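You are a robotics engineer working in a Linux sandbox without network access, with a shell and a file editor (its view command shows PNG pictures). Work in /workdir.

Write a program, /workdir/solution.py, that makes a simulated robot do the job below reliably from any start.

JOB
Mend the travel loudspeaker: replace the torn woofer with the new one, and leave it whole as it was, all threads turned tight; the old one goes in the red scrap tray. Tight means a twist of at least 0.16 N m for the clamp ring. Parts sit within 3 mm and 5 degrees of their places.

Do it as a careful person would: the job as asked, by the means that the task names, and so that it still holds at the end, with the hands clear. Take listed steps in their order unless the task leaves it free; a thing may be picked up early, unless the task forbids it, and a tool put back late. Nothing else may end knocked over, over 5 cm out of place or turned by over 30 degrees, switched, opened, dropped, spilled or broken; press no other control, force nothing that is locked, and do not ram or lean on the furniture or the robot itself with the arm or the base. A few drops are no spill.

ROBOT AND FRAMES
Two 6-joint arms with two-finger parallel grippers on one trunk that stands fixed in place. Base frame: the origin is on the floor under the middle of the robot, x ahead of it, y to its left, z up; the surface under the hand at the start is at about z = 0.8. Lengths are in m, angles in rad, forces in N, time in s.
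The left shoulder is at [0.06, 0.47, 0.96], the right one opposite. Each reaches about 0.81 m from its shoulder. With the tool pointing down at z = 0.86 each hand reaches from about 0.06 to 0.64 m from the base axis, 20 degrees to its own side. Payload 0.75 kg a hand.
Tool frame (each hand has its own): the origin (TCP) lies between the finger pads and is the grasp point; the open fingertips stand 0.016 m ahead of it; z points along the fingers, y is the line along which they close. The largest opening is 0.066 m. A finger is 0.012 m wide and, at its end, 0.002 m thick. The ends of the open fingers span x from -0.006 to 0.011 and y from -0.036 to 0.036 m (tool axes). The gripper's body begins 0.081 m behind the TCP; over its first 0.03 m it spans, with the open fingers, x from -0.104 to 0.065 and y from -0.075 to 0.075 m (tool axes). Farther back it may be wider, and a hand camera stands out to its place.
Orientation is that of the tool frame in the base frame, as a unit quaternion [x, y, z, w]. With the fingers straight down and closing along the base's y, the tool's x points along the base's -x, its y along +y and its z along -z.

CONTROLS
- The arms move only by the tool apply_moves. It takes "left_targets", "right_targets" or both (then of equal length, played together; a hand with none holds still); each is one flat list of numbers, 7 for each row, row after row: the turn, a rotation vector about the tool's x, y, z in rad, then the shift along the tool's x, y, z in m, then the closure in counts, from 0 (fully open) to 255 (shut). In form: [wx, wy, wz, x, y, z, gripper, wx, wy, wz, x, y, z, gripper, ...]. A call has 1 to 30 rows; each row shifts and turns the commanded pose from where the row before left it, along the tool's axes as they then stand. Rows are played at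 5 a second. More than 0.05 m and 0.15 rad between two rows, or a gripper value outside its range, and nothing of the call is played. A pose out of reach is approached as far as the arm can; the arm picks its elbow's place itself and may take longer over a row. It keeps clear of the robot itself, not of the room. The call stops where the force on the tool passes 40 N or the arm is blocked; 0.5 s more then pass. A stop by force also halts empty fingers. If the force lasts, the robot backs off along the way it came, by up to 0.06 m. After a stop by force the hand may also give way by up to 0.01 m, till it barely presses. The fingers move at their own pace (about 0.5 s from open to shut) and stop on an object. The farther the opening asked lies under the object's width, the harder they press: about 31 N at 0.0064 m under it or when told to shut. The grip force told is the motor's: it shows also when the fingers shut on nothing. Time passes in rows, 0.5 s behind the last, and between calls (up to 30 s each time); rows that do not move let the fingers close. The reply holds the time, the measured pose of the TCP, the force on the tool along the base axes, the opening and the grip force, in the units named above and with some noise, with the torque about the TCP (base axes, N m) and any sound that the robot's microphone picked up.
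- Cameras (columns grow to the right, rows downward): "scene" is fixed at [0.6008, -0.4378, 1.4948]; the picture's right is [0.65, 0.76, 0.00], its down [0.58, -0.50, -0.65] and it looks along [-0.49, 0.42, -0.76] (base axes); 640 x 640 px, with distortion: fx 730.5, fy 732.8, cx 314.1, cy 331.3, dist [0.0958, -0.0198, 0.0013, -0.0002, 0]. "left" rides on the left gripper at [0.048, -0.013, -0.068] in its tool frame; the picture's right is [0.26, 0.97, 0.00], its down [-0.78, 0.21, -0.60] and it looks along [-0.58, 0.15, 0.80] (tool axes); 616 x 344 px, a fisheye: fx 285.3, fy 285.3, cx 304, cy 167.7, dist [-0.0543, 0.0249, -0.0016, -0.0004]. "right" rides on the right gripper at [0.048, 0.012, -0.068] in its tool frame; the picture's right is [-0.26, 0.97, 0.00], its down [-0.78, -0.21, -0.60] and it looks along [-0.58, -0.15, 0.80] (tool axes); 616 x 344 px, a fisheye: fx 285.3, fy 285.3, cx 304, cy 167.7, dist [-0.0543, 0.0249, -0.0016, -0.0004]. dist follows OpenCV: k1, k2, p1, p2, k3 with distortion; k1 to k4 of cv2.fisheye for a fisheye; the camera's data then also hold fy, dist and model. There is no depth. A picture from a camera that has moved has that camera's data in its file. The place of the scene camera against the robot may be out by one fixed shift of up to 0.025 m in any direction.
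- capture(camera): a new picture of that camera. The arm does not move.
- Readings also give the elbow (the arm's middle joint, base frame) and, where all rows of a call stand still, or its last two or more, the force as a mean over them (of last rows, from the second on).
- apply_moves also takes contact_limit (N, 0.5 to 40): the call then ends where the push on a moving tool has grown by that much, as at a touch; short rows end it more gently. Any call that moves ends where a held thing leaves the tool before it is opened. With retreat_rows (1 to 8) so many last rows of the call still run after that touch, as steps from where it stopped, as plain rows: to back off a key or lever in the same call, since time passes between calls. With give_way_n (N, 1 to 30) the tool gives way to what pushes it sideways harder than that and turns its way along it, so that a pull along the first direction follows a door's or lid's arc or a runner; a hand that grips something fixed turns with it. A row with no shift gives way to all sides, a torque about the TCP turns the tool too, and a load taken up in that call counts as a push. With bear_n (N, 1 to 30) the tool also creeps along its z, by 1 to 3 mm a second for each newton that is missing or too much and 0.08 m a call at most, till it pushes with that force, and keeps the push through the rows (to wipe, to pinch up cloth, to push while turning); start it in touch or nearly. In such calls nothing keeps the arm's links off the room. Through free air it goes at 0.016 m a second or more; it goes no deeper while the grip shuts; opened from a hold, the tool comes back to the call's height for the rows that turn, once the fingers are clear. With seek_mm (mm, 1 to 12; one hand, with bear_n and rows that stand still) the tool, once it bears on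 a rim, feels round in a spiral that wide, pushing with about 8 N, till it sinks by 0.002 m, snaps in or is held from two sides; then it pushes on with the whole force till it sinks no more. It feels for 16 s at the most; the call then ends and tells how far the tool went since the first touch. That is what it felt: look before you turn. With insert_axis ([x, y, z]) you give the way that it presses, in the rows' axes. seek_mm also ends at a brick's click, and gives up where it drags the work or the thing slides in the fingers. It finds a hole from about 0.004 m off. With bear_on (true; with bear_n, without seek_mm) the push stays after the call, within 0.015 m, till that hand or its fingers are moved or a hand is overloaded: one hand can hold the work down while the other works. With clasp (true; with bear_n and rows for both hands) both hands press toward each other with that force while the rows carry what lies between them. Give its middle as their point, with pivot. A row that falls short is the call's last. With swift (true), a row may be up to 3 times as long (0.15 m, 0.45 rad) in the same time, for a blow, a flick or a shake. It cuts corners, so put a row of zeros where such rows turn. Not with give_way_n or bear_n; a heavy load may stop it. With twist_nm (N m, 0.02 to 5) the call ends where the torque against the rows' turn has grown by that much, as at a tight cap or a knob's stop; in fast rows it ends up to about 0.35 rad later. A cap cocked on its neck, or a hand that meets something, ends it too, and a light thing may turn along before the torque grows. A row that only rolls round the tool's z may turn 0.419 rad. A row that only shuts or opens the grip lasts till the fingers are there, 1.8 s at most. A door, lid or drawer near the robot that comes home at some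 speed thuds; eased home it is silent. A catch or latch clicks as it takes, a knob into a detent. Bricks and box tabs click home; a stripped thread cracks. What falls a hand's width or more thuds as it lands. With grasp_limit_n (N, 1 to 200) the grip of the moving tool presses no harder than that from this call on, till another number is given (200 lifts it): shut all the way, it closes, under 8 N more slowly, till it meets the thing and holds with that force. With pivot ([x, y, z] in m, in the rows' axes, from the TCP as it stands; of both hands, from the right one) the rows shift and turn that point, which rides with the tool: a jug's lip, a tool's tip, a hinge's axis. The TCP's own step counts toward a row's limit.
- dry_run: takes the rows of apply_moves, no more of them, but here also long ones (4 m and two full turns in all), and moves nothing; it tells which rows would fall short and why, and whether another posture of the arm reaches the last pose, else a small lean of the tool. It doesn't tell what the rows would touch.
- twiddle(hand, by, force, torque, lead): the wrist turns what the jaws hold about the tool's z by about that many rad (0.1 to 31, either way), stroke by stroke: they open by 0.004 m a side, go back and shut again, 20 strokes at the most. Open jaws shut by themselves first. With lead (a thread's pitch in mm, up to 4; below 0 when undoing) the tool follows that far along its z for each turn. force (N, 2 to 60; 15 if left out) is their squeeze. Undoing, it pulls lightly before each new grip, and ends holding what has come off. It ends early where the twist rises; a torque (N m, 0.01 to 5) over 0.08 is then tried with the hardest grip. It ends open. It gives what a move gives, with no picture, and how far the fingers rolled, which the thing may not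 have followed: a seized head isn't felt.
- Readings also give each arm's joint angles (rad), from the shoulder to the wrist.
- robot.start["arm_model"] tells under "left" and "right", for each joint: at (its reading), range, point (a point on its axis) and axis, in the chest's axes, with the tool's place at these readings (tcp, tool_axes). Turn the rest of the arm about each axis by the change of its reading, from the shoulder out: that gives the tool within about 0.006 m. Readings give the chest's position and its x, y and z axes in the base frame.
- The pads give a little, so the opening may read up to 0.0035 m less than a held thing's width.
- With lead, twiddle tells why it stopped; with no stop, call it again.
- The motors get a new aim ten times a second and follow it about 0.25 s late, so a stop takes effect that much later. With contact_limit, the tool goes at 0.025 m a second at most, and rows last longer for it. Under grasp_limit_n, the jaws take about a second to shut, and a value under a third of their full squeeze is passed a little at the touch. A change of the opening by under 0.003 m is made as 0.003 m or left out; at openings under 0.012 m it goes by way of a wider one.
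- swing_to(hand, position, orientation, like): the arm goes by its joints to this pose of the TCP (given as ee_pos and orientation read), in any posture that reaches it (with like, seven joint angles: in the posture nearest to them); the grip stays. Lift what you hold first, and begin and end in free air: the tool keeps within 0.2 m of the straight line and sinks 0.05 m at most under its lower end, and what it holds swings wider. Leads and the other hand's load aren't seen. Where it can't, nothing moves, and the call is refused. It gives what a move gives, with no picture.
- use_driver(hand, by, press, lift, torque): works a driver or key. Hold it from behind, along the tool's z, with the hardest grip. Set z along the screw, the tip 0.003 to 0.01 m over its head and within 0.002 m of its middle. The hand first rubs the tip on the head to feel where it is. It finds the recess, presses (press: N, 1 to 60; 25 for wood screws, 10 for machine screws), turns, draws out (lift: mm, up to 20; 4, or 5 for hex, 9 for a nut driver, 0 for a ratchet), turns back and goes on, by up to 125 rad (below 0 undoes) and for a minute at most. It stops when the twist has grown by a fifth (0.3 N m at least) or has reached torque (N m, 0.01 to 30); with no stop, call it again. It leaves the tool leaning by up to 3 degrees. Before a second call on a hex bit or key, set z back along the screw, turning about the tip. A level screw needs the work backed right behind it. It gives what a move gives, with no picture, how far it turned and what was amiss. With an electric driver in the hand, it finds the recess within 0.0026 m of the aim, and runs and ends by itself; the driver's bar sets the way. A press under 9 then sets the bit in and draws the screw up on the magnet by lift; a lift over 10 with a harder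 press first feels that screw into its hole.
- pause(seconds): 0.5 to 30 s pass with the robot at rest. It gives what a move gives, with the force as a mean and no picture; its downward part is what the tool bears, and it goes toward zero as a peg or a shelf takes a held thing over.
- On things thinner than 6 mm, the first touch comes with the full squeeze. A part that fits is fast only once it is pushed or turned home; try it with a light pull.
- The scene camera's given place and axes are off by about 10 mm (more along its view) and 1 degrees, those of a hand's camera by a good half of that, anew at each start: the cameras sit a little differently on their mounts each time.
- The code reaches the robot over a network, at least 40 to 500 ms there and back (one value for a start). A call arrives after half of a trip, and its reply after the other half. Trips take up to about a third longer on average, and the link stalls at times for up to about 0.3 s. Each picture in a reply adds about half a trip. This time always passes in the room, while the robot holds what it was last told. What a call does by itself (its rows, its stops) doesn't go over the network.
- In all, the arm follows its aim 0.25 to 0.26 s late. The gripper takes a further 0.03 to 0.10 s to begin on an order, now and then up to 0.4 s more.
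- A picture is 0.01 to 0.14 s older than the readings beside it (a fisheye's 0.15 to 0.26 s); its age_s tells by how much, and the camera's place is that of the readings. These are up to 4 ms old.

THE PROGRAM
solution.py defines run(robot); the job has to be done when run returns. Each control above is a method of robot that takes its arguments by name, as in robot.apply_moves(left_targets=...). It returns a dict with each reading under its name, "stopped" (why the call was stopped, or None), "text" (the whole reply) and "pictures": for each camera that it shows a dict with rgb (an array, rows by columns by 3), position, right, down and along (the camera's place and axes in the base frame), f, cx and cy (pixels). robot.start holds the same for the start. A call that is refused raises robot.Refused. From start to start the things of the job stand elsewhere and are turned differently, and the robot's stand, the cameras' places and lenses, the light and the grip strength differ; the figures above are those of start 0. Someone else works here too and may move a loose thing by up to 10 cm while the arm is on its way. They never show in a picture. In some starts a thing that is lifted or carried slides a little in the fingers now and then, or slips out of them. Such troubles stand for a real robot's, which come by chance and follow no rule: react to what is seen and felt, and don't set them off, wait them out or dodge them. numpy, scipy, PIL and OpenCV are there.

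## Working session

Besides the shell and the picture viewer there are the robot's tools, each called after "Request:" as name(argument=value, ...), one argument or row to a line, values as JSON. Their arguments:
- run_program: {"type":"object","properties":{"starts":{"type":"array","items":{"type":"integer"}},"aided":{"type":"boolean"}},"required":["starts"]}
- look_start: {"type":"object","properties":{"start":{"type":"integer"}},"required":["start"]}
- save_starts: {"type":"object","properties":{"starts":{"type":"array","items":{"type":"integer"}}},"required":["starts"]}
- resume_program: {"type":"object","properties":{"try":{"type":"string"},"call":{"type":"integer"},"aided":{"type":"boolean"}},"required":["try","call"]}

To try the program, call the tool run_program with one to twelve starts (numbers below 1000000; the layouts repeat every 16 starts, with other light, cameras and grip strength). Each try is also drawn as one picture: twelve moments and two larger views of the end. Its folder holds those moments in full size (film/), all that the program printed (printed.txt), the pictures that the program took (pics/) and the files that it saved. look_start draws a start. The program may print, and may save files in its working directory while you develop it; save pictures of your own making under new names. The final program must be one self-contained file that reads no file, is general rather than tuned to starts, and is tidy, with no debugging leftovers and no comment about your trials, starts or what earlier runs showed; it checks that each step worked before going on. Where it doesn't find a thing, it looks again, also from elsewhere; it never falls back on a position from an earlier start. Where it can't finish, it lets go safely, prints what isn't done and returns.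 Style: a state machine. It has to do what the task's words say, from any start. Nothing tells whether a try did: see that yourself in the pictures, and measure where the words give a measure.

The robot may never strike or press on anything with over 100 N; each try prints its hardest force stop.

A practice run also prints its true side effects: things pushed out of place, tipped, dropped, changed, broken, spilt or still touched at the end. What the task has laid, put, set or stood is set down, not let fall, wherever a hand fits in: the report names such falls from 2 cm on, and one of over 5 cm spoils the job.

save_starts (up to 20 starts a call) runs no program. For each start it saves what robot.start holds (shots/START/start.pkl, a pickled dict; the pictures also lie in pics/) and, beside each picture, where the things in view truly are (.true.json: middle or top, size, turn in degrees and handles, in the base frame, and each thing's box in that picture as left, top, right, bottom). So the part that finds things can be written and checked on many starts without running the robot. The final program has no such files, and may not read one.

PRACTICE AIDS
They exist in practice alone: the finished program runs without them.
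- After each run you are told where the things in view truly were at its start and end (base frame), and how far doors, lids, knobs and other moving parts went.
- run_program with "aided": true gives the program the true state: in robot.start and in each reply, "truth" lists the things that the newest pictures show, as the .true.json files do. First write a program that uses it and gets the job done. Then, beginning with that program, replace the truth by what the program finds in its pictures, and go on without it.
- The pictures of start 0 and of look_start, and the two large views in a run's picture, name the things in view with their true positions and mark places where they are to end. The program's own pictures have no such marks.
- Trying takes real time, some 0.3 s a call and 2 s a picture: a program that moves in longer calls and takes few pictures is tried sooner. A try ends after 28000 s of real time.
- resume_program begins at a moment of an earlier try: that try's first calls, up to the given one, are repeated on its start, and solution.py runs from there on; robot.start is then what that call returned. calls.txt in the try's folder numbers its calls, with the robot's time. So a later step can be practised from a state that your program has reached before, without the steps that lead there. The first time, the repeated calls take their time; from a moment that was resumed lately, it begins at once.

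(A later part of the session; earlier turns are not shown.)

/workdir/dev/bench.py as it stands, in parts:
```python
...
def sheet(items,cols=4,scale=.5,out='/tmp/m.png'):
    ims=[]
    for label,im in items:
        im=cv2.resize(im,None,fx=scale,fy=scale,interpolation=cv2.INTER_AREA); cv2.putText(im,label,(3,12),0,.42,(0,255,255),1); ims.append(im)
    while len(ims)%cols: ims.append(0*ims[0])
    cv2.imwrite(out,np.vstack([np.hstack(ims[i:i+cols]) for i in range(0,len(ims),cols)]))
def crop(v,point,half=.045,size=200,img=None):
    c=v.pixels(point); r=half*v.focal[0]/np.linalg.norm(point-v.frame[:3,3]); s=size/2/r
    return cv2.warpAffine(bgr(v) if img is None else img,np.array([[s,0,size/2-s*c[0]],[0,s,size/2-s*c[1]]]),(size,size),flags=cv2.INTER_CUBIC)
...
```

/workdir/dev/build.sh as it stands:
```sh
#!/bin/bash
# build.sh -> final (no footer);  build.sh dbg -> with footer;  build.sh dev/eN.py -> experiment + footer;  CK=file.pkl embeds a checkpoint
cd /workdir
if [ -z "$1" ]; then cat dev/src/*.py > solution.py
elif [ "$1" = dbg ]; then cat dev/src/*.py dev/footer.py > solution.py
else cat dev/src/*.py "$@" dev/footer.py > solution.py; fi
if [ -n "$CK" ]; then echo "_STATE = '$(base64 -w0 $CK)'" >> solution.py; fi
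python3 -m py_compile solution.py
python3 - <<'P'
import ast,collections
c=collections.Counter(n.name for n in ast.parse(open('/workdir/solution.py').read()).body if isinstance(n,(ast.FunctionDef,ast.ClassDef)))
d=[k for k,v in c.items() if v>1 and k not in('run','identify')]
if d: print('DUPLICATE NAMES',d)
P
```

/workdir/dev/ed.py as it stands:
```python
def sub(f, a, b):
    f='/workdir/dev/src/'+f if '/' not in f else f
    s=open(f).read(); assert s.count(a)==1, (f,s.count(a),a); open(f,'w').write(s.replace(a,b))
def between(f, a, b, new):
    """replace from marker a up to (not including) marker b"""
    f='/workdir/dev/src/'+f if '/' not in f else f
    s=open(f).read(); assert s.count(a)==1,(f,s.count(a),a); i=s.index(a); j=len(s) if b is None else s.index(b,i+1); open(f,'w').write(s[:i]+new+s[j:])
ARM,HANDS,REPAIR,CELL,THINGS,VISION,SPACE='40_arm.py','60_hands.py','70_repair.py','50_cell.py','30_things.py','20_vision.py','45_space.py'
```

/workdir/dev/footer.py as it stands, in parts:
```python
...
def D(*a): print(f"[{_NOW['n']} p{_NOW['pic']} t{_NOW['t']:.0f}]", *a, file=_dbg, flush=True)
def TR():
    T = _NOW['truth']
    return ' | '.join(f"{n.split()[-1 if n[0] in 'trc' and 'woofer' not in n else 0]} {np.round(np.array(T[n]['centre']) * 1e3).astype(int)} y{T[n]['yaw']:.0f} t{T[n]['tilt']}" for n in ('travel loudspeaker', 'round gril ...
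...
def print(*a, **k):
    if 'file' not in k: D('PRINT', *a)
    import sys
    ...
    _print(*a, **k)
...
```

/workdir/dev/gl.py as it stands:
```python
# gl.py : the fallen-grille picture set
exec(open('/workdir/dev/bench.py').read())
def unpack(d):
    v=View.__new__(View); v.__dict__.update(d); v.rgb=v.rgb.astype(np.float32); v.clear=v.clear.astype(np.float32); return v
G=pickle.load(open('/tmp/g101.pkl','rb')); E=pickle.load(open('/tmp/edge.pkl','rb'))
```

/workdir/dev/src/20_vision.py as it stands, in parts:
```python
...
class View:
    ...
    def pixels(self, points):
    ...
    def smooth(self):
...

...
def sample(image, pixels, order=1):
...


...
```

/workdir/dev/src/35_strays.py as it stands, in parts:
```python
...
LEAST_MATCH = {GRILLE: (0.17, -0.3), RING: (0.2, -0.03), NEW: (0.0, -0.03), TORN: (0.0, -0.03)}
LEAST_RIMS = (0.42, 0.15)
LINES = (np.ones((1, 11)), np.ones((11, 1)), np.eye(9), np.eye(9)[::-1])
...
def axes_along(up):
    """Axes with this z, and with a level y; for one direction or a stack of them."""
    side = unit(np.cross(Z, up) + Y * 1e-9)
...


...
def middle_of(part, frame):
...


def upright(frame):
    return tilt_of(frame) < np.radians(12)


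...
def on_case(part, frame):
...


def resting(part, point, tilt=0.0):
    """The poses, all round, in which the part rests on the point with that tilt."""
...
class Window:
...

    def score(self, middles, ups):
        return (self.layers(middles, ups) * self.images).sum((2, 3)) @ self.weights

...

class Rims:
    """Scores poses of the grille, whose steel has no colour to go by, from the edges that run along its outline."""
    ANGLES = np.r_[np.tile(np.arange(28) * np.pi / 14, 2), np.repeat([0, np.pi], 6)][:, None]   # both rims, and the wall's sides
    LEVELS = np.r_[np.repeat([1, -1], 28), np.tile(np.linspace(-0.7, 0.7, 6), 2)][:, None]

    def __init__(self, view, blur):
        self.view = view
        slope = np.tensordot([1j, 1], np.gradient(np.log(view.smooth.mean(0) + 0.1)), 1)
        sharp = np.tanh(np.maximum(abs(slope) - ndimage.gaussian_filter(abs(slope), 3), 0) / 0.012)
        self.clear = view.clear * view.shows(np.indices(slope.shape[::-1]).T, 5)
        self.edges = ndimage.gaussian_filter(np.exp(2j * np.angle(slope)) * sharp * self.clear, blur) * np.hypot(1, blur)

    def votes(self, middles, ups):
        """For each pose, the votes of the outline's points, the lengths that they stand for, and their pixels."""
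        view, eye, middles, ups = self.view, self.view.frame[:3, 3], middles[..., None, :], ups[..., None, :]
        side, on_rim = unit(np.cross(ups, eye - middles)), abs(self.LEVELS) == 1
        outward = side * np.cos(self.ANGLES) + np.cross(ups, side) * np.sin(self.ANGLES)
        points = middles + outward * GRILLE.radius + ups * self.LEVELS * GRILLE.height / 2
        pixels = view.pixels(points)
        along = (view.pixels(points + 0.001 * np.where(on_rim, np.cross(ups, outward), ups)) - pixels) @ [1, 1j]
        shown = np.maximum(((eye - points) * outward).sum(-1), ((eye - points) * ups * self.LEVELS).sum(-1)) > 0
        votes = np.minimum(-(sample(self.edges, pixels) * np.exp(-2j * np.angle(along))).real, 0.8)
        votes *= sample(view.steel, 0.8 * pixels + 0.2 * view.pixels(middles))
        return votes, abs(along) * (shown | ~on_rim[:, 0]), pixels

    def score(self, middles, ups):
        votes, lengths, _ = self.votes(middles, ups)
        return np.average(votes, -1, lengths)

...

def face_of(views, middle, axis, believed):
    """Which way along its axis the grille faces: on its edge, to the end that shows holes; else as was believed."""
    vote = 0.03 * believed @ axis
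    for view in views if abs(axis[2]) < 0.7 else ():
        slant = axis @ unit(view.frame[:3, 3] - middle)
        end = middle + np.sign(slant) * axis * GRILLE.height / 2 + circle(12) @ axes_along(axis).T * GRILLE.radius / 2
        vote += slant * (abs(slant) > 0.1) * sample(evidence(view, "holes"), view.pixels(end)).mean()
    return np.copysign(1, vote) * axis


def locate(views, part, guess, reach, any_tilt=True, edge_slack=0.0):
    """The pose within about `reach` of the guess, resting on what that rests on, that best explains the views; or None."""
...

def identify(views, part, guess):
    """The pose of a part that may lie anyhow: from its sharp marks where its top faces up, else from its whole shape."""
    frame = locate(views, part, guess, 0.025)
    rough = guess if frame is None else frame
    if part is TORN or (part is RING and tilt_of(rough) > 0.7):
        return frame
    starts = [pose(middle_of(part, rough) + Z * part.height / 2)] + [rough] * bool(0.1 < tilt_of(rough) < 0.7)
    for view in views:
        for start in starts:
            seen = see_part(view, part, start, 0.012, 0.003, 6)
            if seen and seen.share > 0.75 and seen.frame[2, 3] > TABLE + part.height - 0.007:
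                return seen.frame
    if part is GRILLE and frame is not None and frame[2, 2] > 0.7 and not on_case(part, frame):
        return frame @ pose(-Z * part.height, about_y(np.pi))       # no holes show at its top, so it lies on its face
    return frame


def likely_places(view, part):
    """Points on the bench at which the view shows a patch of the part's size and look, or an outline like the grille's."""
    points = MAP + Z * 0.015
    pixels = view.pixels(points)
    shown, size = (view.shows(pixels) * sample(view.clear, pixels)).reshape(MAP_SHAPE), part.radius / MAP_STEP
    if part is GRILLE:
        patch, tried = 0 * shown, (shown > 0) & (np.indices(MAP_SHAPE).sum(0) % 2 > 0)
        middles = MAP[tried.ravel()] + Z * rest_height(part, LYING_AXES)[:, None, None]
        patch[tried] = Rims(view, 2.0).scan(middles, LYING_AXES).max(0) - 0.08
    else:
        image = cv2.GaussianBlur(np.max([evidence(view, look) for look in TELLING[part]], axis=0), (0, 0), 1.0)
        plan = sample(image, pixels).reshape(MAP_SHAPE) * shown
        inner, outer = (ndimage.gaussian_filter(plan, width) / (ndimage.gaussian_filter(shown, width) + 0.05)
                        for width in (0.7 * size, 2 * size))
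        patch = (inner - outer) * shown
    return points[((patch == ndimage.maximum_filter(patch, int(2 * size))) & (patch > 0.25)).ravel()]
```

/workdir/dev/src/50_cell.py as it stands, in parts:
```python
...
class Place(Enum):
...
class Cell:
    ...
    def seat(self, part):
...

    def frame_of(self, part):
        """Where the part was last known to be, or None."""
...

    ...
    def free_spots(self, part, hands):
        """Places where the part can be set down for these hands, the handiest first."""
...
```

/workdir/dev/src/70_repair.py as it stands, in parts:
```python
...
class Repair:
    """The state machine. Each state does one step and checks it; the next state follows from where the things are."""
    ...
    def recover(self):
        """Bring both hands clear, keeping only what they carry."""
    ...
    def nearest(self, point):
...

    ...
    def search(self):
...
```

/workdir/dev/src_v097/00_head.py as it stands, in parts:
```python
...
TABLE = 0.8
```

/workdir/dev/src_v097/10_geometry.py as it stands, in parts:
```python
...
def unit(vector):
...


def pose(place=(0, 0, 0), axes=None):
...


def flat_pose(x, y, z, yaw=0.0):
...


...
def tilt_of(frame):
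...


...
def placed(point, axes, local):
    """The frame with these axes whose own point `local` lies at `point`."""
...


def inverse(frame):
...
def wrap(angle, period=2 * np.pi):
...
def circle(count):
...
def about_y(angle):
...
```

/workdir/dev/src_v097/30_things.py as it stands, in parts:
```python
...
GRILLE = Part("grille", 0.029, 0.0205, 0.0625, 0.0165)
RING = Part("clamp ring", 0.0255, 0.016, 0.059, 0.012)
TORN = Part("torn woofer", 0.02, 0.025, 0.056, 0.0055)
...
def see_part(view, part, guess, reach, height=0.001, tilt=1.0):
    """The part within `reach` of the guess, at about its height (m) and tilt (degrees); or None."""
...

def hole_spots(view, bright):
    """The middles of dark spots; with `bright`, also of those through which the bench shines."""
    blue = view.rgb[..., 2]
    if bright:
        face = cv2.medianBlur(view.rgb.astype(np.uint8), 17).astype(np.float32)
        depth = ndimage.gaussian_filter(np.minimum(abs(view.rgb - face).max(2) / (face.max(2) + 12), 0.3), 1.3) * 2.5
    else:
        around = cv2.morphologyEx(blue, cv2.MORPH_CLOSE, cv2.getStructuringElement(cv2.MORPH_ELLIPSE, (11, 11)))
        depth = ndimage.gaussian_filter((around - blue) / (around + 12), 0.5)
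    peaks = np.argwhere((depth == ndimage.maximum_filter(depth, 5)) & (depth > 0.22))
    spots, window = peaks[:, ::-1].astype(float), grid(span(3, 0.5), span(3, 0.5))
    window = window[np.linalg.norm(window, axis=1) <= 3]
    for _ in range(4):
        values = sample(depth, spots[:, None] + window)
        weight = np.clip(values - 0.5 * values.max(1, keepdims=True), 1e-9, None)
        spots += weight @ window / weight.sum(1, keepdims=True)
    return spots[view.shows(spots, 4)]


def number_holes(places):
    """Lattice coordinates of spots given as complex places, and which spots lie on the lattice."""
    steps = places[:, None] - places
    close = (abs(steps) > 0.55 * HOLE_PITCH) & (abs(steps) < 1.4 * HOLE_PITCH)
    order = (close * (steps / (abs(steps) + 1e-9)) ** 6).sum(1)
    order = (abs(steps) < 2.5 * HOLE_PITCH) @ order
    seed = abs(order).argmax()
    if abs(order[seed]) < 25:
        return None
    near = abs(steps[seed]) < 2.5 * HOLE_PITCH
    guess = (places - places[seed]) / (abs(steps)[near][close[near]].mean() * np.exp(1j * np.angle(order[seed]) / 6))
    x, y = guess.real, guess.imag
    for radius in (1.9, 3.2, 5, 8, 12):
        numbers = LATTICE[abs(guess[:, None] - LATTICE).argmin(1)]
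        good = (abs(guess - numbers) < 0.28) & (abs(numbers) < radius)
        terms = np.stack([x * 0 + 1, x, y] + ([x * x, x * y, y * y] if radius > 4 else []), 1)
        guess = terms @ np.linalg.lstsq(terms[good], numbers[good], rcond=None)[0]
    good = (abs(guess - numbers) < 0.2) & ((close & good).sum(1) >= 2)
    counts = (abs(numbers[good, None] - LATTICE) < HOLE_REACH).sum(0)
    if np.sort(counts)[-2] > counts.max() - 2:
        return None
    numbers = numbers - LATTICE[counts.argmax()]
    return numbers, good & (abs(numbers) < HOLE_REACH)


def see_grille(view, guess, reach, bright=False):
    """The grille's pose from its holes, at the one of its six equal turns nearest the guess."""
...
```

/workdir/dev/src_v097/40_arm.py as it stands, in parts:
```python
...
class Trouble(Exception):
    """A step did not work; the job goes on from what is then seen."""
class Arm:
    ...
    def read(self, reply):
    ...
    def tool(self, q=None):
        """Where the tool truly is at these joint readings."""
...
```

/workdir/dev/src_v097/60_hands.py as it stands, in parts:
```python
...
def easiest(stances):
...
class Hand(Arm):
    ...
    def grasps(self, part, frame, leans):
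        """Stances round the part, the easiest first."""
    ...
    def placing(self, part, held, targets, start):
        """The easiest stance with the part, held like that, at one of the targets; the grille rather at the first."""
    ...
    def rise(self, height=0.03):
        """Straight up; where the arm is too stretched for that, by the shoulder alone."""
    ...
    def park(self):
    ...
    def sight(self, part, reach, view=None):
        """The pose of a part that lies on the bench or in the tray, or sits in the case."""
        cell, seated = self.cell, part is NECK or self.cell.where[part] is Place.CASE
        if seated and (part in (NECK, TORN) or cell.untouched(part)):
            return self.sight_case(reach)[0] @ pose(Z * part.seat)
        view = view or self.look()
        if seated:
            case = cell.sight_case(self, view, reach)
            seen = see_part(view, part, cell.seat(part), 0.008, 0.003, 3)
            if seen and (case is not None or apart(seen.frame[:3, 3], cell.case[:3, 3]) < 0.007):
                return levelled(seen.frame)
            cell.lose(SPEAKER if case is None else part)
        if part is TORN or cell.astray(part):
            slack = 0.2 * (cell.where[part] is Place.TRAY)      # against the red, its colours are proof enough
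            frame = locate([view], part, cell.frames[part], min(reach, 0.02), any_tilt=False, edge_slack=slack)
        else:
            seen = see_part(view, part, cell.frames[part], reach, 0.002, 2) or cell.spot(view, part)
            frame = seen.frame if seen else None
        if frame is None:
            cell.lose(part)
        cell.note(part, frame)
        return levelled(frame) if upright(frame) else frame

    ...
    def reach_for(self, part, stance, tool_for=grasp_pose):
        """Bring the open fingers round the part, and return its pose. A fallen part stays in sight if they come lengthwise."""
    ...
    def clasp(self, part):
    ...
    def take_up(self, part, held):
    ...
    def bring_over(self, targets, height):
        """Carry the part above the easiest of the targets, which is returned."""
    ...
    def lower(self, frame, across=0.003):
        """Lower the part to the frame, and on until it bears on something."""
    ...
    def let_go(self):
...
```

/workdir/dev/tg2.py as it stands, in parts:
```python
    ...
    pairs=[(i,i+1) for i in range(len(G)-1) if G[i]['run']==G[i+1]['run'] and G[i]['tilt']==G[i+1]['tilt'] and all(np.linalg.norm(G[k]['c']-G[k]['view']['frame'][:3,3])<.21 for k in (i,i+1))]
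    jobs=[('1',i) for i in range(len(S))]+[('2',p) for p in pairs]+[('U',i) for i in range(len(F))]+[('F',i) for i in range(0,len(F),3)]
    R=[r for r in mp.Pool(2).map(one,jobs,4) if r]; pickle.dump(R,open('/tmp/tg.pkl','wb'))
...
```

View /tmp/m.png

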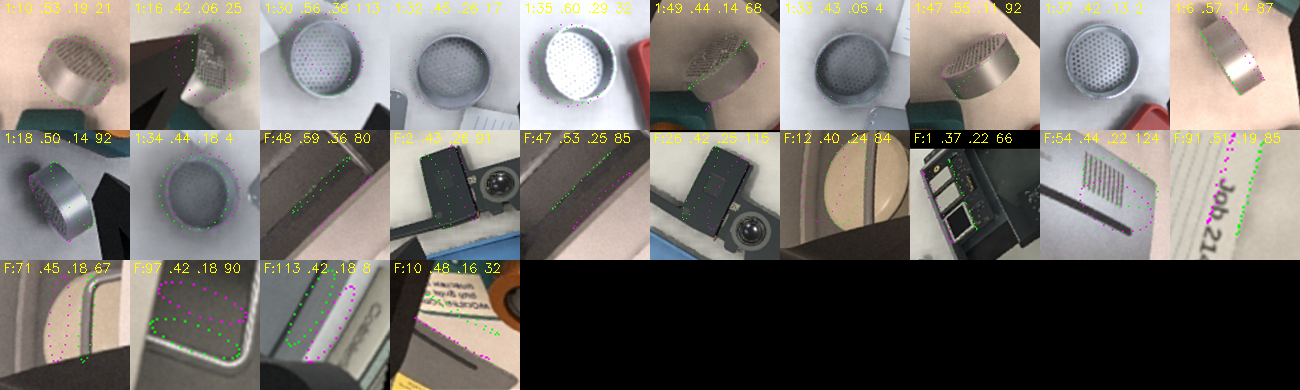

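```bash
cd /workdir/dev; cat > /tmp/e.py <<'E'
exec(open('/workdir/dev/gl.py').read())
for i in range(30,41):
    o=G[i]; v=unpack(o['view']); s=''
    for z in (TABLE+GRILLE.height,TABLE+.002):
        seen=see_part(v,GRILLE,flat_pose(*o['c'][:2]+[.004,-.003],z,0),.012)
        s+=' | '+('none' if not seen else f"{(seen.frame[:3,3]-o['c'])*1e3} sh {seen.share:.2f} tilt {np.degrees(tilt_of(seen.frame)):.0f}")
    sp=hole_spots(v,False); n=(np.linalg.norm(sp-v.pixels(o['c']),axis=1)<.03*285/np.linalg.norm(v.frame[:3,3]-o['c'])).sum()
    print(i,o['tilt'],'d %.2f'%np.linalg.norm(v.frame[:3,3]-o['c']),n,s)
E
python3 /tmp/e.py; ls ../runs/098_start145/pics | wc -l; ls ../runs/099_start145/pics | wc -l
```

```text
30 180 d 0.28 10  | none | none
31 180 d 0.17 116  | [ 3.128 -1.017 -7.831] sh 0.80 tilt 0 | [ 3.128 -1.017 -7.831] sh 0.80 tilt 0
32 180 d 0.17 14  | none | none
33 180 d 0.17 23  | none | none
34 180 d 0.29 2  | none | none
35 167 d 0.26 8  | none | none
36 167 d 0.17 109  | [  3.486  -1.862 -14.81 ] sh 0.79 tilt 1 | [  3.486  -1.862 -14.81 ] sh 0.79 tilt 1
37 167 d 0.17 109  | [  3.439  -1.335 -15.523] sh 0.69 tilt 1 | [  3.439  -1.335 -15.523] sh 0.69 tilt 1
38 167 d 0.18 21  | none | none
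39 167 d 0.28 9  | none | none
40 167 d 0.81 4  | none | none
142
132
```

```bash
cd /workdir/dev; cat > /tmp/e.py <<'E'
exec(open('/workdir/dev/gl.py').read())
src=open('/workdir/dev/src/30_things.py').read(); src=src[src.index('def hole_spots'):src.index('def number_holes')]
out=[]
for thr in (.14,.1,.07,.05):
  exec(src.replace('depth > 0.22',f'depth > {thr}')); s=''
  for i in range(30,40):
    o=G[i]; v=unpack(o['view'])
    seen=see_grille(v,flat_pose(*o['c'][:2]+[.004,-.003],TABLE+.01,0),.012)
    s+=f' | {i} '+('none' if not seen else f"{(seen.frame[2,3]-TABLE)*1e3:.0f} {seen.share:.2f}")
    if thr==.07 and i in(32,33,38,30):
        im=bgr(v); out.append((str(i),crop(v,o['c'],.04,300)))
        for u in hole_spots(v,False): cv2.circle(im,tuple(np.round(u).astype(int).tolist()),0,(0,0,255),-1)
        out.append((str(i),crop(v,o['c'],.04,300,img=im)))
  print(thr,s)
sheet(out,4,1)
E
python3 /tmp/e.py
```

```text
0.14  | 30 none | 31 2 0.98 | 32 none | 33 none | 34 none | 35 none | 36 1 0.98 | 37 0 0.94 | 38 1 0.60 | 39 none
0.1  | 30 none | 31 2 0.98 | 32 none | 33 none | 34 none | 35 none | 36 1 0.98 | 37 1 0.94 | 38 1 0.83 | 39 none
0.07  | 30 none | 31 2 0.98 | 32 none | 33 none | 34 none | 35 none | 36 1 0.98 | 37 1 0.94 | 38 1 0.87 | 39 none
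0.05  | 30 none | 31 2 0.98 | 32 none | 33 none | 34 none | 35 none | 36 1 0.98 | 37 1 0.94 | 38 1 0.90 | 39 none
```

View /tmp/m.png

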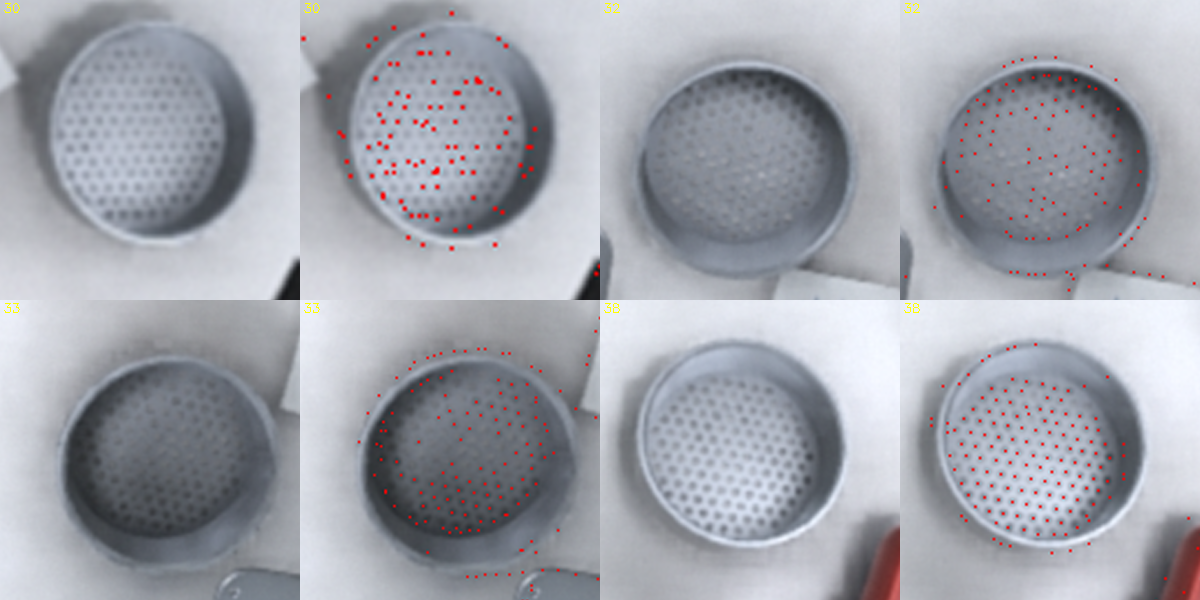

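```bash
cd /workdir/dev; cat > /tmp/ed5.py <<'E'
exec(open('/workdir/dev/ed.py').read())
S='35_strays.py'
sub(S,"np.log(view.smooth.mean(0) + 0.1)","np.log(cv2.GaussianBlur(cv2.medianBlur(view.grey, 5), (0, 0), 0.8) + 0.1)")
E
python3 /tmp/ed5.py; cat > /tmp/v4.py <<'E'
_s=open('/workdir/dev/src/35_strays.py').read(); _s=_s[_s.index('class Rims'):_s.index('def face_of')]
_a="votes = np.minimum(-(sample(self.edges, pixels) * np.exp(-2j * np.angle(along))).real, 0.8)"
assert _a in _s
exec(_s.replace(_a,"""inner = view.pixels(points - 0.002 * outward * (((eye - points) * ups * self.LEVELS).sum(-1, keepdims=True) > 0) * on_rim)
        votes = np.minimum(-(sample(self.edges, np.stack([pixels, inner])) * np.exp(-2j * np.angle(along))).real.min(0), 0.8)"""))
E
python3 tg3.py /tmp/v4.py
```

```text
1 True 66 mean [0.447 0.53  0.615 0.695 0.771] worst [0.141 0.232 0.393 0.52  0.65 ] [66, 64, 62, 57, 49]
1 False 5 mean [0.44  0.496 0.614 0.668 0.67 ] worst [0.059 0.11  0.399 0.451 0.471] [4, 4, 3, 3, 3]
F False 120 mean [0.278 0.344 0.428 0.522 0.652] worst [-0.061 -0.014  0.03   0.195  0.347] [22, 18, 10, 5, 1]
```

View /tmp/m.png

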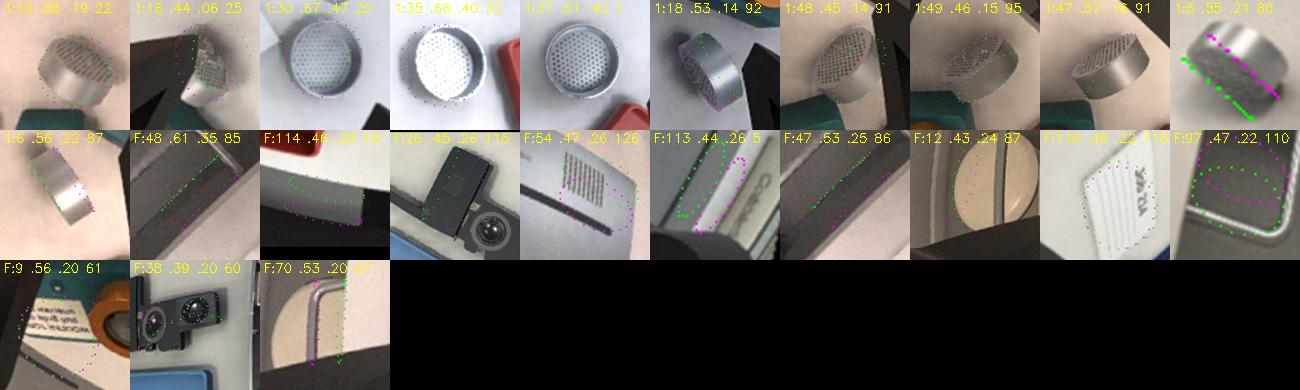

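```bash
cd /workdir/dev; cat > /tmp/ed6.py <<'E'
exec(open('/workdir/dev/ed.py').read())
S='35_strays.py'
between(S,'    def votes(self, middles, ups):','    def score(self, middles, ups):\n        votes, lengths','''    def votes(self, middles, ups):
        """For each pose, the votes of the outline's points, the lengths that they stand for, and their pixels.
        Of the rim that faces the camera, the inner edge counts as well as the outer."""
        view, eye, middles, ups = self.view, self.view.frame[:3, 3], middles[..., None, :], ups[..., None, :]
        side, on_rim = unit(np.cross(ups, eye - middles)), abs(self.LEVELS) == 1
        outward = side * np.cos(self.ANGLES) + np.cross(ups, side) * np.sin(self.ANGLES)
        points = middles + outward * GRILLE.radius + ups * self.LEVELS * GRILLE.height / 2
        near_rim = on_rim & (((eye - points) * ups * self.LEVELS).sum(-1, keepdims=True) > 0)
        shown = near_rim | ~on_rim | (((eye - points) * outward).sum(-1, keepdims=True) > 0)
        pixels = view.pixels(np.stack([points, points - 0.002 * outward * near_rim]))
        along = (view.pixels(points + 0.001 * np.where(on_rim, np.cross(ups, outward), ups)) - pixels[0]) @ [1, 1j]
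        votes = np.minimum(-(sample(self.edges, pixels) * np.exp(-2j * np.angle(along))).real.min(0), 0.8)
        return votes * sample(view.steel, 0.8 * pixels[0] + 0.2 * view.pixels(middles)), abs(along) * shown[..., 0], pixels[0]

''')
sub(S,'LEAST_RIMS = (0.42, 0.15)','LEAST_RIMS = (0.44, 0.19)')
sub(S,'ups).max(0) - 0.08' if 0 else 'LYING_AXES).max(0) - 0.08','LYING_AXES).max(0) - 0.1')
between(S,'def identify','def likely_places','''def locate_grille(views, guess):
    """The pose of the grille on the bench, if each view by itself shows it so; lying flat, it is taken to be on its face."""
    frames = [locate([view], GRILLE, guess, 0.025) for view in views]
    if any(frame is None for frame in frames):
        return None
    middles, axes = np.array([middle_of(GRILLE, frame) for frame in frames]), np.array(frames)[:, :3, 2]
    if np.ptp(middles, axis=0).max() > 0.012 or abs(axes[0] @ axes[-1]) < np.cos(0.3):
        return None
    return placed(middles[-1], axes_along(face_of(views, middles.mean(0), axes[-1], -Z)), -Z * GRILLE.height / 2)


def identify(views, part, guess):
    """The pose of a part that may lie anyhow: from its sharp marks where they face up, else from its whole shape."""
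    frame = locate_grille(views, guess) if part is GRILLE and not on_case(part, guess) else locate(views, part, guess, 0.025)
    rough = guess if frame is None else frame
    if part is TORN or (part is RING and tilt_of(rough) > 0.7):
        return frame
    if part is GRILLE and rough[2, 2] < 0:
        rough = turned_over(part, rough)
    starts = [pose(middle_of(part, rough) + Z * part.height / 2)] + [rough] * bool(0.1 < tilt_of(rough) < 0.7)
    for view in views:
        for start in starts:
            seen = see_part(view, part, start, 0.012, 0.003, 6)
            if seen and seen.share > 0.75 and seen.frame[2, 3] > TABLE + part.height - 0.007:
                return seen.frame
            if seen and part is GRILLE and upright(seen.frame) and seen.frame[2, 3] < TABLE + 0.008:
                return pose(seen.frame[:3, 3] - Z * 0.002, about_y(np.pi))      # these are its holes seen from inside
    return frame


''')
sub(S,'def upright(frame):','''def turned_over(part, frame):
    return frame @ pose(-Z * part.height, about_y(np.pi))


def upright(frame):''')
sub(HANDS,'''            slack = 0.2 * (cell.where[part] is Place.TRAY)      # against the red, its colours are proof enough
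''','''            slack = 0.2 * (cell.where[part] is Place.TRAY or part is GRILLE)    # its colours, or most of its rims, are proof enough
''')
E
python3 /tmp/ed6.py; python3 - <<'E'
s=open('/workdir/dev/tg2.py').read()
s=s.replace("+[('F',i) for i in range(0,len(F),3)]","").replace("[('1',i) for i in range(len(S))]+","").replace("range(len(F))]","range(0,len(F),2)]")
s=s.replace("    jobs=[","    pairs+=[(i,i+2) for i,_ in pairs if (i+1,i+2) in pairs]\n    jobs=[")
open('/workdir/dev/tg2.py','w').write(s)
E
time python3 tg2.py; grep -n "def grasp_pose" -B2 -A32 src/45_space.py
```

```text
time 3.243414709644933
[(('2', 'ok'), 18), (('2', 'wrong'), 3), (('U', 'none'), 4), (('U', 'ok'), 33), (('U', 'wrong'), 4)]
74-
75-
76:def grasp_pose(part, frame, axes, across=0.003):
77-    """The tool's pose when it holds the part by the end that faces it, `across` along the pads' width.
78-    A woofer is held by its flange however it lies, since fingers slide off its basket."""
79-    face, up = frame[:3, 3], frame[:3, 2]
80-    depth = grip = part.grip if upright(frame) else max(part.grip, 0.0095)
81-    if up @ axes[:, 2] > 0:
82-        face, up = face - up * part.height, -up
83-        depth = part.height if part in (NEW, TORN) else grip
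84-    pad = np.array([across, 0.0, TIP[2] - grip / 2])
85-    return placed(face - up * (depth + (lowest_corner(axes, up) - pad) @ (up @ axes)), axes, pad)
86-
87-
88-def pinch_pose(part, frame, axes):
89-    """The tool's pose with the fingers round the middle of a fallen part, their tips just above what it lies on."""
90-    middle = middle_of(part, frame)
91-    return placed(middle, axes, TIP - Z * (middle[2] - foot_of(part, frame) - 0.005))
92-
93-
94-def held_frame(tool, frame):
95-    """The part's frame in the tool's. One that isn't upright counts as turned with its y along the tool's."""
96-    held = inverse(tool) @ frame
97-    return held if upright(frame) else held @ flat_pose(0, 0, 0, wrap(np.arctan2(-held[1, 0], held[1, 1]), np.pi))
98-
99-
100-def posture_ok(q, margin=0.1):
101-    return joint_room(q) > margin and q[2] > JOINT_LOW[2] + 0.3 and q[4] > 0.3 and abs(q[3]) < 1.5
real	1m43.308s
user	3m18.698s
sys	0m1.833s
```

```bash
cd /workdir/dev; cat footer.py | head -80; cat sum.sh; cat > e53.py <<'E'


# lay the grille on its edge or on its face, forget where it is, and let the program find it and stand it up
class _Done(BaseException): pass
_C = dict(n=0); CYCLES = 2
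def _flip(self, tilts, rng):
    cell = self.cell; source = cell.frames[GRILLE]
    spots = list(islice(cell.free_spots(GRILLE, [self.nearest(source[:3, 3])]), 80))
    for tilt, k in [(t, k) for t in tilts for k in rng.permutation(len(spots))[:4]]:
        targets = resting(GRILLE, spots[k], tilt); plans = []
        if tilt < 2: targets = [targets[i] for i in rng.permutation(len(targets))[:16]]
        for hand in self.hands:
            for take in hand.grasps(GRILLE, source, np.radians([-45, 45, -30, 30, 0]) if tilt > 2 else np.radians([-45, 45]))[:12]:
                held = inverse(take.tool) @ source
                held = held @ flat_pose(0, 0, 0, wrap(np.arctan2(-held[1, 0], held[1, 1]), np.pi))
                if give := hand.placing(GRILLE, held, targets, take.q):
                    take.cost += give.cost; plans.append(take)
        if plans: break
    else: raise Trouble('no flip plan')
    stance = easiest(plans); hand = stance.hand; hand.other.park()
    frame = hand.reach_for(GRILLE, stance)
    hand.clasp(GRILLE); held = inverse(hand.tool()) @ frame
    hand.take_up(GRILLE, held @ flat_pose(0, 0, 0, wrap(np.arctan2(-held[1, 0], held[1, 1]), np.pi))); hand.rise()
    target = hand.bring_over(targets, 0.03); hand.lower(target); hand.let_go(); hand.rise()
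    cell.where[GRILLE] = Place.UNKNOWN
    D('FLIPPED', tilt, TR())
def unscrew(self):
    _C['n'] += 1
    if _C['n'] > CYCLES: raise _Done()
    rng = np.random.default_rng(_NOW['n'])
    try:
        _flip(self, [np.pi / 2], rng)
        if _C['n'] == 2:
            self.search(); D('FOUND', self.cell.frames[GRILLE][:3, 2] * 100, TR())
            if abs(self.cell.frames[GRILLE][2, 2]) < .5: _flip(self, [2.8, 2.3, 2.05], rng)
        self.cell.frames[GRILLE] = self.cell.seat(GRILLE); self.cell.where[GRILLE] = Place.UNKNOWN
    except Trouble as e: D('harness', e); self.recover()
Repair.unscrew = unscrew
_j = Repair.judge
def _judge(self, part, miss):
    _j(self, part, miss); f = self.cell.frame_of(part); D('JUDGED', part.name, middle_of(part, f) * 1e3, f[:3, 2] * 100, TR())
Repair.judge = _judge
_rr = Repair.run
def _rr2(self):
    try: _rr(self)
    except _Done: pass
Repair.run = _rr2
E
./build.sh dev/e53.py
```

```text
# ---- development logging only
import pickle as _pickle, time as _time, traceback as _tb
np.set_printoptions(precision=1, suppress=True, linewidth=220)
_U = np.array([1e3, 1e3, 1e3, 57.3, 57.3, 57.3])
_dbg = open('dbg.txt', 'w'); _LOG = []; _NOW = {'truth': {}, 'n': 0, 'pic': 0, 't': 0}
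def D(*a): print(f"[{_NOW['n']} p{_NOW['pic']} t{_NOW['t']:.0f}]", *a, file=_dbg, flush=True)
def TR():
    T = _NOW['truth']
    return ' | '.join(f"{n.split()[-1 if n[0] in 'trc' and 'woofer' not in n else 0]} {np.round(np.array(T[n]['centre']) * 1e3).astype(int)} y{T[n]['yaw']:.0f} t{T[n]['tilt']}" for n in ('travel loudspeaker', 'round grille', 'clamp ring', 'torn woofer', 'new woofer') if n in T)
class _Proxy:
    def __init__(s, r): s.r = r; s.start = r.start; s.Refused = r.Refused; s.note(r.start)
    def note(s, rep):
        if rep.get('truth'): _NOW['truth'] = {t['name']: t for t in rep['truth'] if 'centre' in t}
    def __getattr__(s, m):
        def call(**k):
            rep = getattr(s.r, m)(**k); _NOW['n'] += 1; s.note(rep); _NOW['t'] = rep.get('t', _NOW['t'])
            if m == 'capture': _NOW['pic'] += 1
            small = {a: b for a, b in rep.items() if a != 'pictures'}
            small['pictures'] = {c: {a: b for a, b in p.items() if a != 'rgb'} for c, p in rep.get('pictures', {}).items()}
            _LOG.append((m, k, small))
            odd = [l for l in rep['text'].split('\n') if not l.startswith(('left_', 'right_', 'chest', 't:', 'taken')) and 'joints allow' not in l]
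            odd = [l for l in odd if not l.startswith('stops so far')]
            if odd: D('  >>', m, odd)
            return rep
        return call
_VIEWS = []
_look = Arm.look
def _look2(s):
    v = _look(s); _VIEWS.append((_NOW['pic'], s.name, v.frame, s.tool(), s.opening, _NOW['truth'])); return v
Arm.look = _look2
_learn = Cell.learn
def _learn2(s, arm, seen):
    m = gap(seen.frame, s.case); r = _learn(s, arm, seen)
    D('learn', arm.name, seen.support, round(seen.share, 2), 'miss', m * _U, 'rest', gap(r, s.case) * _U, 'case', s.case[:2, 3] * 1e3, round(np.degrees(yaw_of(s.case)), 1), 'err', np.degrees(arm.error[:6]), arm.error[6:] * 1e3); return r
Cell.learn = _learn2
_settle = Arm.settle
def _settle2(s, tool, *a, **k):
    n = _NOW['n']
    try: _settle(s, tool, *a, **k)
    finally: D('settle', s.name, _NOW['n'] - n, gap(s.tool(), tool) * _U)
Arm.settle = _settle2
class _P(_pickle.Pickler):
    def persistent_id(s, o):
        if isinstance(o, _Proxy): return 'robot'
        if isinstance(o, type) and globals().get(o.__name__) is o and o.__module__ == __name__: return o.__name__
class _UP(_pickle.Unpickler):
    def persistent_load(s, k): return s.robot if k == 'robot' else globals()[k]
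def CK(obj, name):
    with open(f"ck_{_NOW['n']:04d}_{name}.pkl", 'wb') as f: _P(f).dump((obj, dict(_NOW)))
def LOAD(robot):
    import base64, io
    u = _UP(io.BytesIO(base64.b64decode(_STATE))); u.robot = robot; obj, now = u.load(); _NOW.update(now); _NOW['pic'] = 0
    P = {p.name: p for p in (GRILLE, RING, TORN, NEW, TRAY, SPEAKER, NECK)}; c = obj.cell
    c.where, c.frames = ({P[k.name]: v for k, v in d.items()} for d in (c.where, c.frames))
    c.handled, obj.seated, obj.fastened = ({P[k.name] for k in d} for d in (c.handled, obj.seated, obj.fastened))
    for h in obj.hands: h.part = h.part and P[h.part.name]; h.__dict__.setdefault('askew', False)
    return obj
_step = Repair.step
def _step2(s, state):
    CK(s, state.name); D('=====', state.name, TR()); return _step(s, state)
Repair.step = _step2
_print = print
def print(*a, **k):
    if 'file' not in k: D('PRINT', *a)
    import sys
    if 'file' not in k and sys.exc_info()[0] not in (None, Trouble): D(_tb.format_exc())
    _print(*a, **k)
_push = Arm.push
def _push2(s, force, *a, **k):
    h = s.heard; _push(s, force, *a, **k)
    if abs(force[2]) > 10.5 or force[2] > 0: D('push', s.name, force[2], 'F', s.force, 'z', round(s.tool()[2, 3] * 1e3, 1))
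Arm.push = _push2
_screw = Arm.screw
def _screw2(s, c, angle, *a, **k):
    r = _screw(s, c, angle, *a, **k); D('screw', round(angle, 2), 'Tz', s.torque[2], 'F', s.force[2], 'z', round(s.tool()[2, 3] * 1e3, 1), 'w', s.opening); return r
Arm.screw = _screw2
_fric = Arm.roll_friction
def _fric2(s):
#!/bin/bash
# sum.sh RUN : states (short), prints and sounds of each start
for d in /workdir/runs/$1*; do echo "== $(basename $d): $(grep -E '=====|PRINT|heard|Traceback|Error' $d/dbg.txt | sed -E "s/^\[([0-9]+) p[0-9]+ t[0-9]+\] /\1 /; s/===== ([A-Z_]+).*/\1/; s/ +>> [a-z_]+ \['heard: /(/; s/'\]/)/; s/PRINT /!/" | cut -c1-110 | tr '\n' ' ')"; done
```

Request:
run_program(
  starts=[127,130,135,136],
  aided=true,
)

```text
start 127: the program ran to its end; ended at 540 s after 224 calls; force stops 0; side effects: none; picture: runs/102_start127/film.png
truly, at the start (base frame, m): travel loudspeaker middle [0.357, -0.253, 0.824], turned -103.0 degrees; new woofer middle [0.253, -0.205, 0.812], turned 77.0 degrees; clamp ring middle [0.364, -0.223, 0.851], turned -103.0 degrees; round grille middle [0.364, -0.223, 0.852], turned -103.0 degrees; torn woofer middle [0.364, -0.223, 0.843], turned -103.0 degrees; red scrap tray top [0.335, 0.01, 0.804], turned -33.0 degrees; screw tray middle [0.55, -0.455, 0.804], turned -90.0 degrees; battery link middle [0.574, -0.489, 0.804], turned -82.0 degrees
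truly, at the end (base frame, m): travel loudspeaker middle [0.336, -0.215, 0.824], turned -103.0 degrees; new woofer middle [0.253, -0.205, 0.812], turned 77.0 degrees; clamp ring middle [0.344, -0.184, 0.851], turned -103.0 degrees; round grille middle [0.438, -0.211, 0.81], turned 94.0 degrees; torn woofer middle [0.343, -0.184, 0.843], turned -103.0 degrees; red scrap tray top [0.335, 0.01, 0.804], turned -33.0 degrees; bottom cover middle [0.601, -0.15, 0.802], turned -88.0 degrees; scrap tray middle [0.335, 0.01, 0.812], turned -33.0 degrees; board screw middle [0.564, -0.409, 0.805], turned -90.0 degrees; board screw middle [0.58, -0.413, 0.805], turned -10.0 degrees; fault note middle [0.61, -0.03, 0.802], turned -82.0 degrees; board screw middle [0.564, -0.428, 0.805], turned -50.0 degrees; screw tray middle [0.55, -0.455, 0.804], turned -90.0 degrees; right-channel speaker middle [0.652, -0.442, 0.805], turned -90.0 degrees; index card middle [0.54, 0.115, 0.801], turned 0.0 degrees; rubber stamp middle [0.645, 0.085, 0.833], turned -90.0 degrees
truly, parts that move: glue drying box power key slides from 0 (shut) to 2 (open) mm: -0 at the start, -0 to -0 on the way, -0 at the end; laptop lid turns from 0 (shut) to 125 (open) degrees: -0 at the start, -0 to -0 on the way, -0 at the end

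start 130: the program ran to its end; ended at 526 s after 212 calls; force stops 0; side effects: none; picture: runs/102_start130/film.png
truly, at the start (base frame, m): travel loudspeaker middle [0.403, -0.09, 0.824], turned -89.0 degrees; new woofer middle [0.324, -0.035, 0.812], turned -145.0 degrees; clamp ring middle [0.403, -0.059, 0.851], turned -89.0 degrees; round grille middle [0.403, -0.059, 0.852], turned -89.0 degrees; torn woofer middle [0.403, -0.059, 0.843], turned -89.0 degrees; red scrap tray top [0.32, 0.127, 0.804], turned 135.0 degrees; scrap tray middle [0.32, 0.127, 0.812], turned 135.0 degrees
truly, at the end (base frame, m): travel loudspeaker middle [0.403, -0.09, 0.824], turned -89.0 degrees; new woofer middle [0.324, -0.035, 0.812], turned -145.0 degrees; clamp ring middle [0.403, -0.059, 0.851], turned -89.0 degrees; round grille middle [0.429, 0.047, 0.81], turned -86.0 degrees; torn woofer middle [0.403, -0.059, 0.843], turned -89.0 degrees; red scrap tray top [0.32, 0.127, 0.804], turned 135.0 degrees; scrap tray middle [0.32, 0.127, 0.812], turned 135.0 degrees; index card middle [0.59, 0.215, 0.801], turned 0.0 degrees; fault note middle [0.66, 0.07, 0.802], turned -82.0 degrees; bottom cover middle [0.651, -0.05, 0.802], turned -88.0 degrees; rubber stamp middle [0.695, 0.185, 0.833], turned -90.0 degrees; screw tray middle [0.6, -0.355, 0.804], turned -90.0 degrees; battery link middle [0.624, -0.389, 0.804], turned -82.0 degrees; board screw middle [0.614, -0.328, 0.805], turned -50.0 degrees; board screw middle [0.614, -0.309, 0.805], turned -90.0 degrees; board screw middle [0.63, -0.332, 0.805], turned 30.0 degrees
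truly, parts that move: laptop lid turns from 0 (shut) to 125 (open) degrees: -0 at the start, -0 to -0 on the way, -0 at the end; glue drying box power key slides from 0 (shut) to 2 (open) mm: -0 at the start, -0 to -0 on the way, -0 at the end

start 135: the program ran to its end; ended at 447 s after 202 calls; force stops 0; side effects: none; picture: runs/102_start135/film.png
truly, at the start (base frame, m): travel loudspeaker middle [0.281, -0.079, 0.824], turned -51.0 degrees; new woofer middle [0.247, -0.197, 0.812], turned 12.0 degrees; clamp ring middle [0.261, -0.055, 0.851], turned -51.0 degrees; round grille middle [0.261, -0.055, 0.852], turned -51.0 degrees; torn woofer middle [0.262, -0.055, 0.843], turned -51.0 degrees; red scrap tray top [0.29, 0.14, 0.804], turned -87.0 degrees; scrap tray middle [0.29, 0.14, 0.812], turned -87.0 degrees; screw tray middle [0.55, -0.405, 0.804], turned -90.0 degrees; bottom cover middle [0.601, -0.1, 0.802], turned -88.0 degrees; battery link middle [0.574, -0.439, 0.804], turned -82.0 degrees; index card middle [0.54, 0.165, 0.801], turned 0.0 degrees; right-channel speaker middle [0.652, -0.392, 0.805], turned -90.0 degrees; fault note middle [0.61, 0.02, 0.802], turned -82.0 degrees
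truly, at the end (base frame, m): travel loudspeaker middle [0.281, -0.079, 0.824], turned -51.0 degrees; new woofer middle [0.247, -0.197, 0.812], turned 12.0 degrees; clamp ring middle [0.262, -0.055, 0.851], turned -51.0 degrees; round grille middle [0.367, -0.035, 0.81], turned -89.0 degrees; torn woofer middle [0.262, -0.055, 0.843], turned -51.0 degrees; red scrap tray top [0.29, 0.14, 0.804], turned -87.0 degrees; scrap tray middle [0.29, 0.14, 0.812], turned -87.0 degrees; bottom cover middle [0.601, -0.1, 0.802], turned -88.0 degrees; fault note middle [0.61, 0.02, 0.802], turned -82.0 degrees; index card middle [0.54, 0.165, 0.801], turned 0.0 degrees; rubber stamp middle [0.645, 0.135, 0.833], turned -90.0 degrees; ink pad middle [0.7, 0.195, 0.805], turned -90.0 degrees; screw tray middle [0.55, -0.405, 0.804], turned -90.0 degrees
truly, parts that move: laptop lid turns from 0 (shut) to 125 (open) degrees: -0 at the start, -0 to -0 on the way, -0 at the end; glue drying box power key slides from 0 (shut) to 2 (open) mm: -0 at the start, -0 to -0 on the way, -0 at the end
stand a fallen part on the bench: the grille stands elsewhere than planned for

start 136: the program ran to its end; ended at 553 s after 226 calls; force stops 0; side effects: none; picture: runs/102_start136/film.png
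truly, at the start (base frame, m): travel loudspeaker middle [0.359, -0.045, 0.824], turned -19.0 degrees; new woofer middle [0.354, -0.183, 0.812], turned 61.0 degrees; clamp ring middle [0.33, -0.035, 0.851], turned -19.0 degrees; round grille middle [0.33, -0.035, 0.852], turned -19.0 degrees; torn woofer middle [0.33, -0.035, 0.843], turned -19.0 degrees; red scrap tray top [0.29, 0.19, 0.804], turned -87.0 degrees; scrap tray middle [0.29, 0.19, 0.812], turned -87.0 degrees; bottom cover middle [0.601, -0.05, 0.802], turned -88.0 degrees; screw tray middle [0.55, -0.355, 0.804], turned -90.0 degrees; index card middle [0.54, 0.215, 0.801], turned 0.0 degrees; fault note middle [0.61, 0.07, 0.802], turned -82.0 degrees; right-channel speaker middle [0.652, -0.342, 0.805], turned -90.0 degrees; rubber stamp middle [0.645, 0.185, 0.833], turned -90.0 degrees
truly, at the end (base frame, m): travel loudspeaker middle [0.36, -0.046, 0.824], turned -19.0 degrees; new woofer middle [0.354, -0.183, 0.812], turned 61.0 degrees; clamp ring middle [0.33, -0.036, 0.851], turned -19.0 degrees; round grille middle [0.363, 0.065, 0.829], turned 106.0 degrees; torn woofer middle [0.33, -0.036, 0.843], turned -19.0 degrees; red scrap tray top [0.29, 0.19, 0.804], turned -87.0 degrees; screw tray middle [0.55, -0.355, 0.804], turned -90.0 degrees; battery link middle [0.574, -0.389, 0.804], turned -82.0 degrees; board screw middle [0.564, -0.328, 0.805], turned -50.0 degrees; board screw middle [0.564, -0.309, 0.805], turned -90.0 degrees; board screw middle [0.58, -0.332, 0.805], turned 30.0 degrees; board screw middle [0.58, -0.313, 0.805], turned -10.0 degrees; scrap tray middle [0.29, 0.19, 0.812], turned -87.0 degrees; laptop middle [0.613, -0.65, 0.813], turned -90.0 degrees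; laptop lid middle [0.611, -0.65, 0.802], turned to -0.0 degrees (shut 0.0, open 125.0); right-channel speaker middle [0.652, -0.342, 0.805], turned -90.0 degrees
truly, parts that move: laptop lid turns from 0 (shut) to 125 (open) degrees: -0 at the start, -0 to -0 on the way, -0 at the end; glue drying box power key slides from 0 (shut) to 2 (open) mm: -0 at the start, -0 to -0 on the way, -0 at the end
stand a fallen part on the bench: the left arm can't reach its next pose
stand a fallen part on the bench: the left arm can't reach its next pose
stand a fallen part on the bench: the left arm can't reach its next pose
stand a fallen part on the bench: the left arm can't reach its next pose
stand a fallen part on the bench: the left arm can't reach its next pose
Not done: stand a fallen part on the bench; unscrew the clamp ring; put the torn woofer in the scrap tray; put the new woofer in; set the clamp ring on its thread; turn the clamp ring tight; set the grille on; press the grille home; check the work.
```

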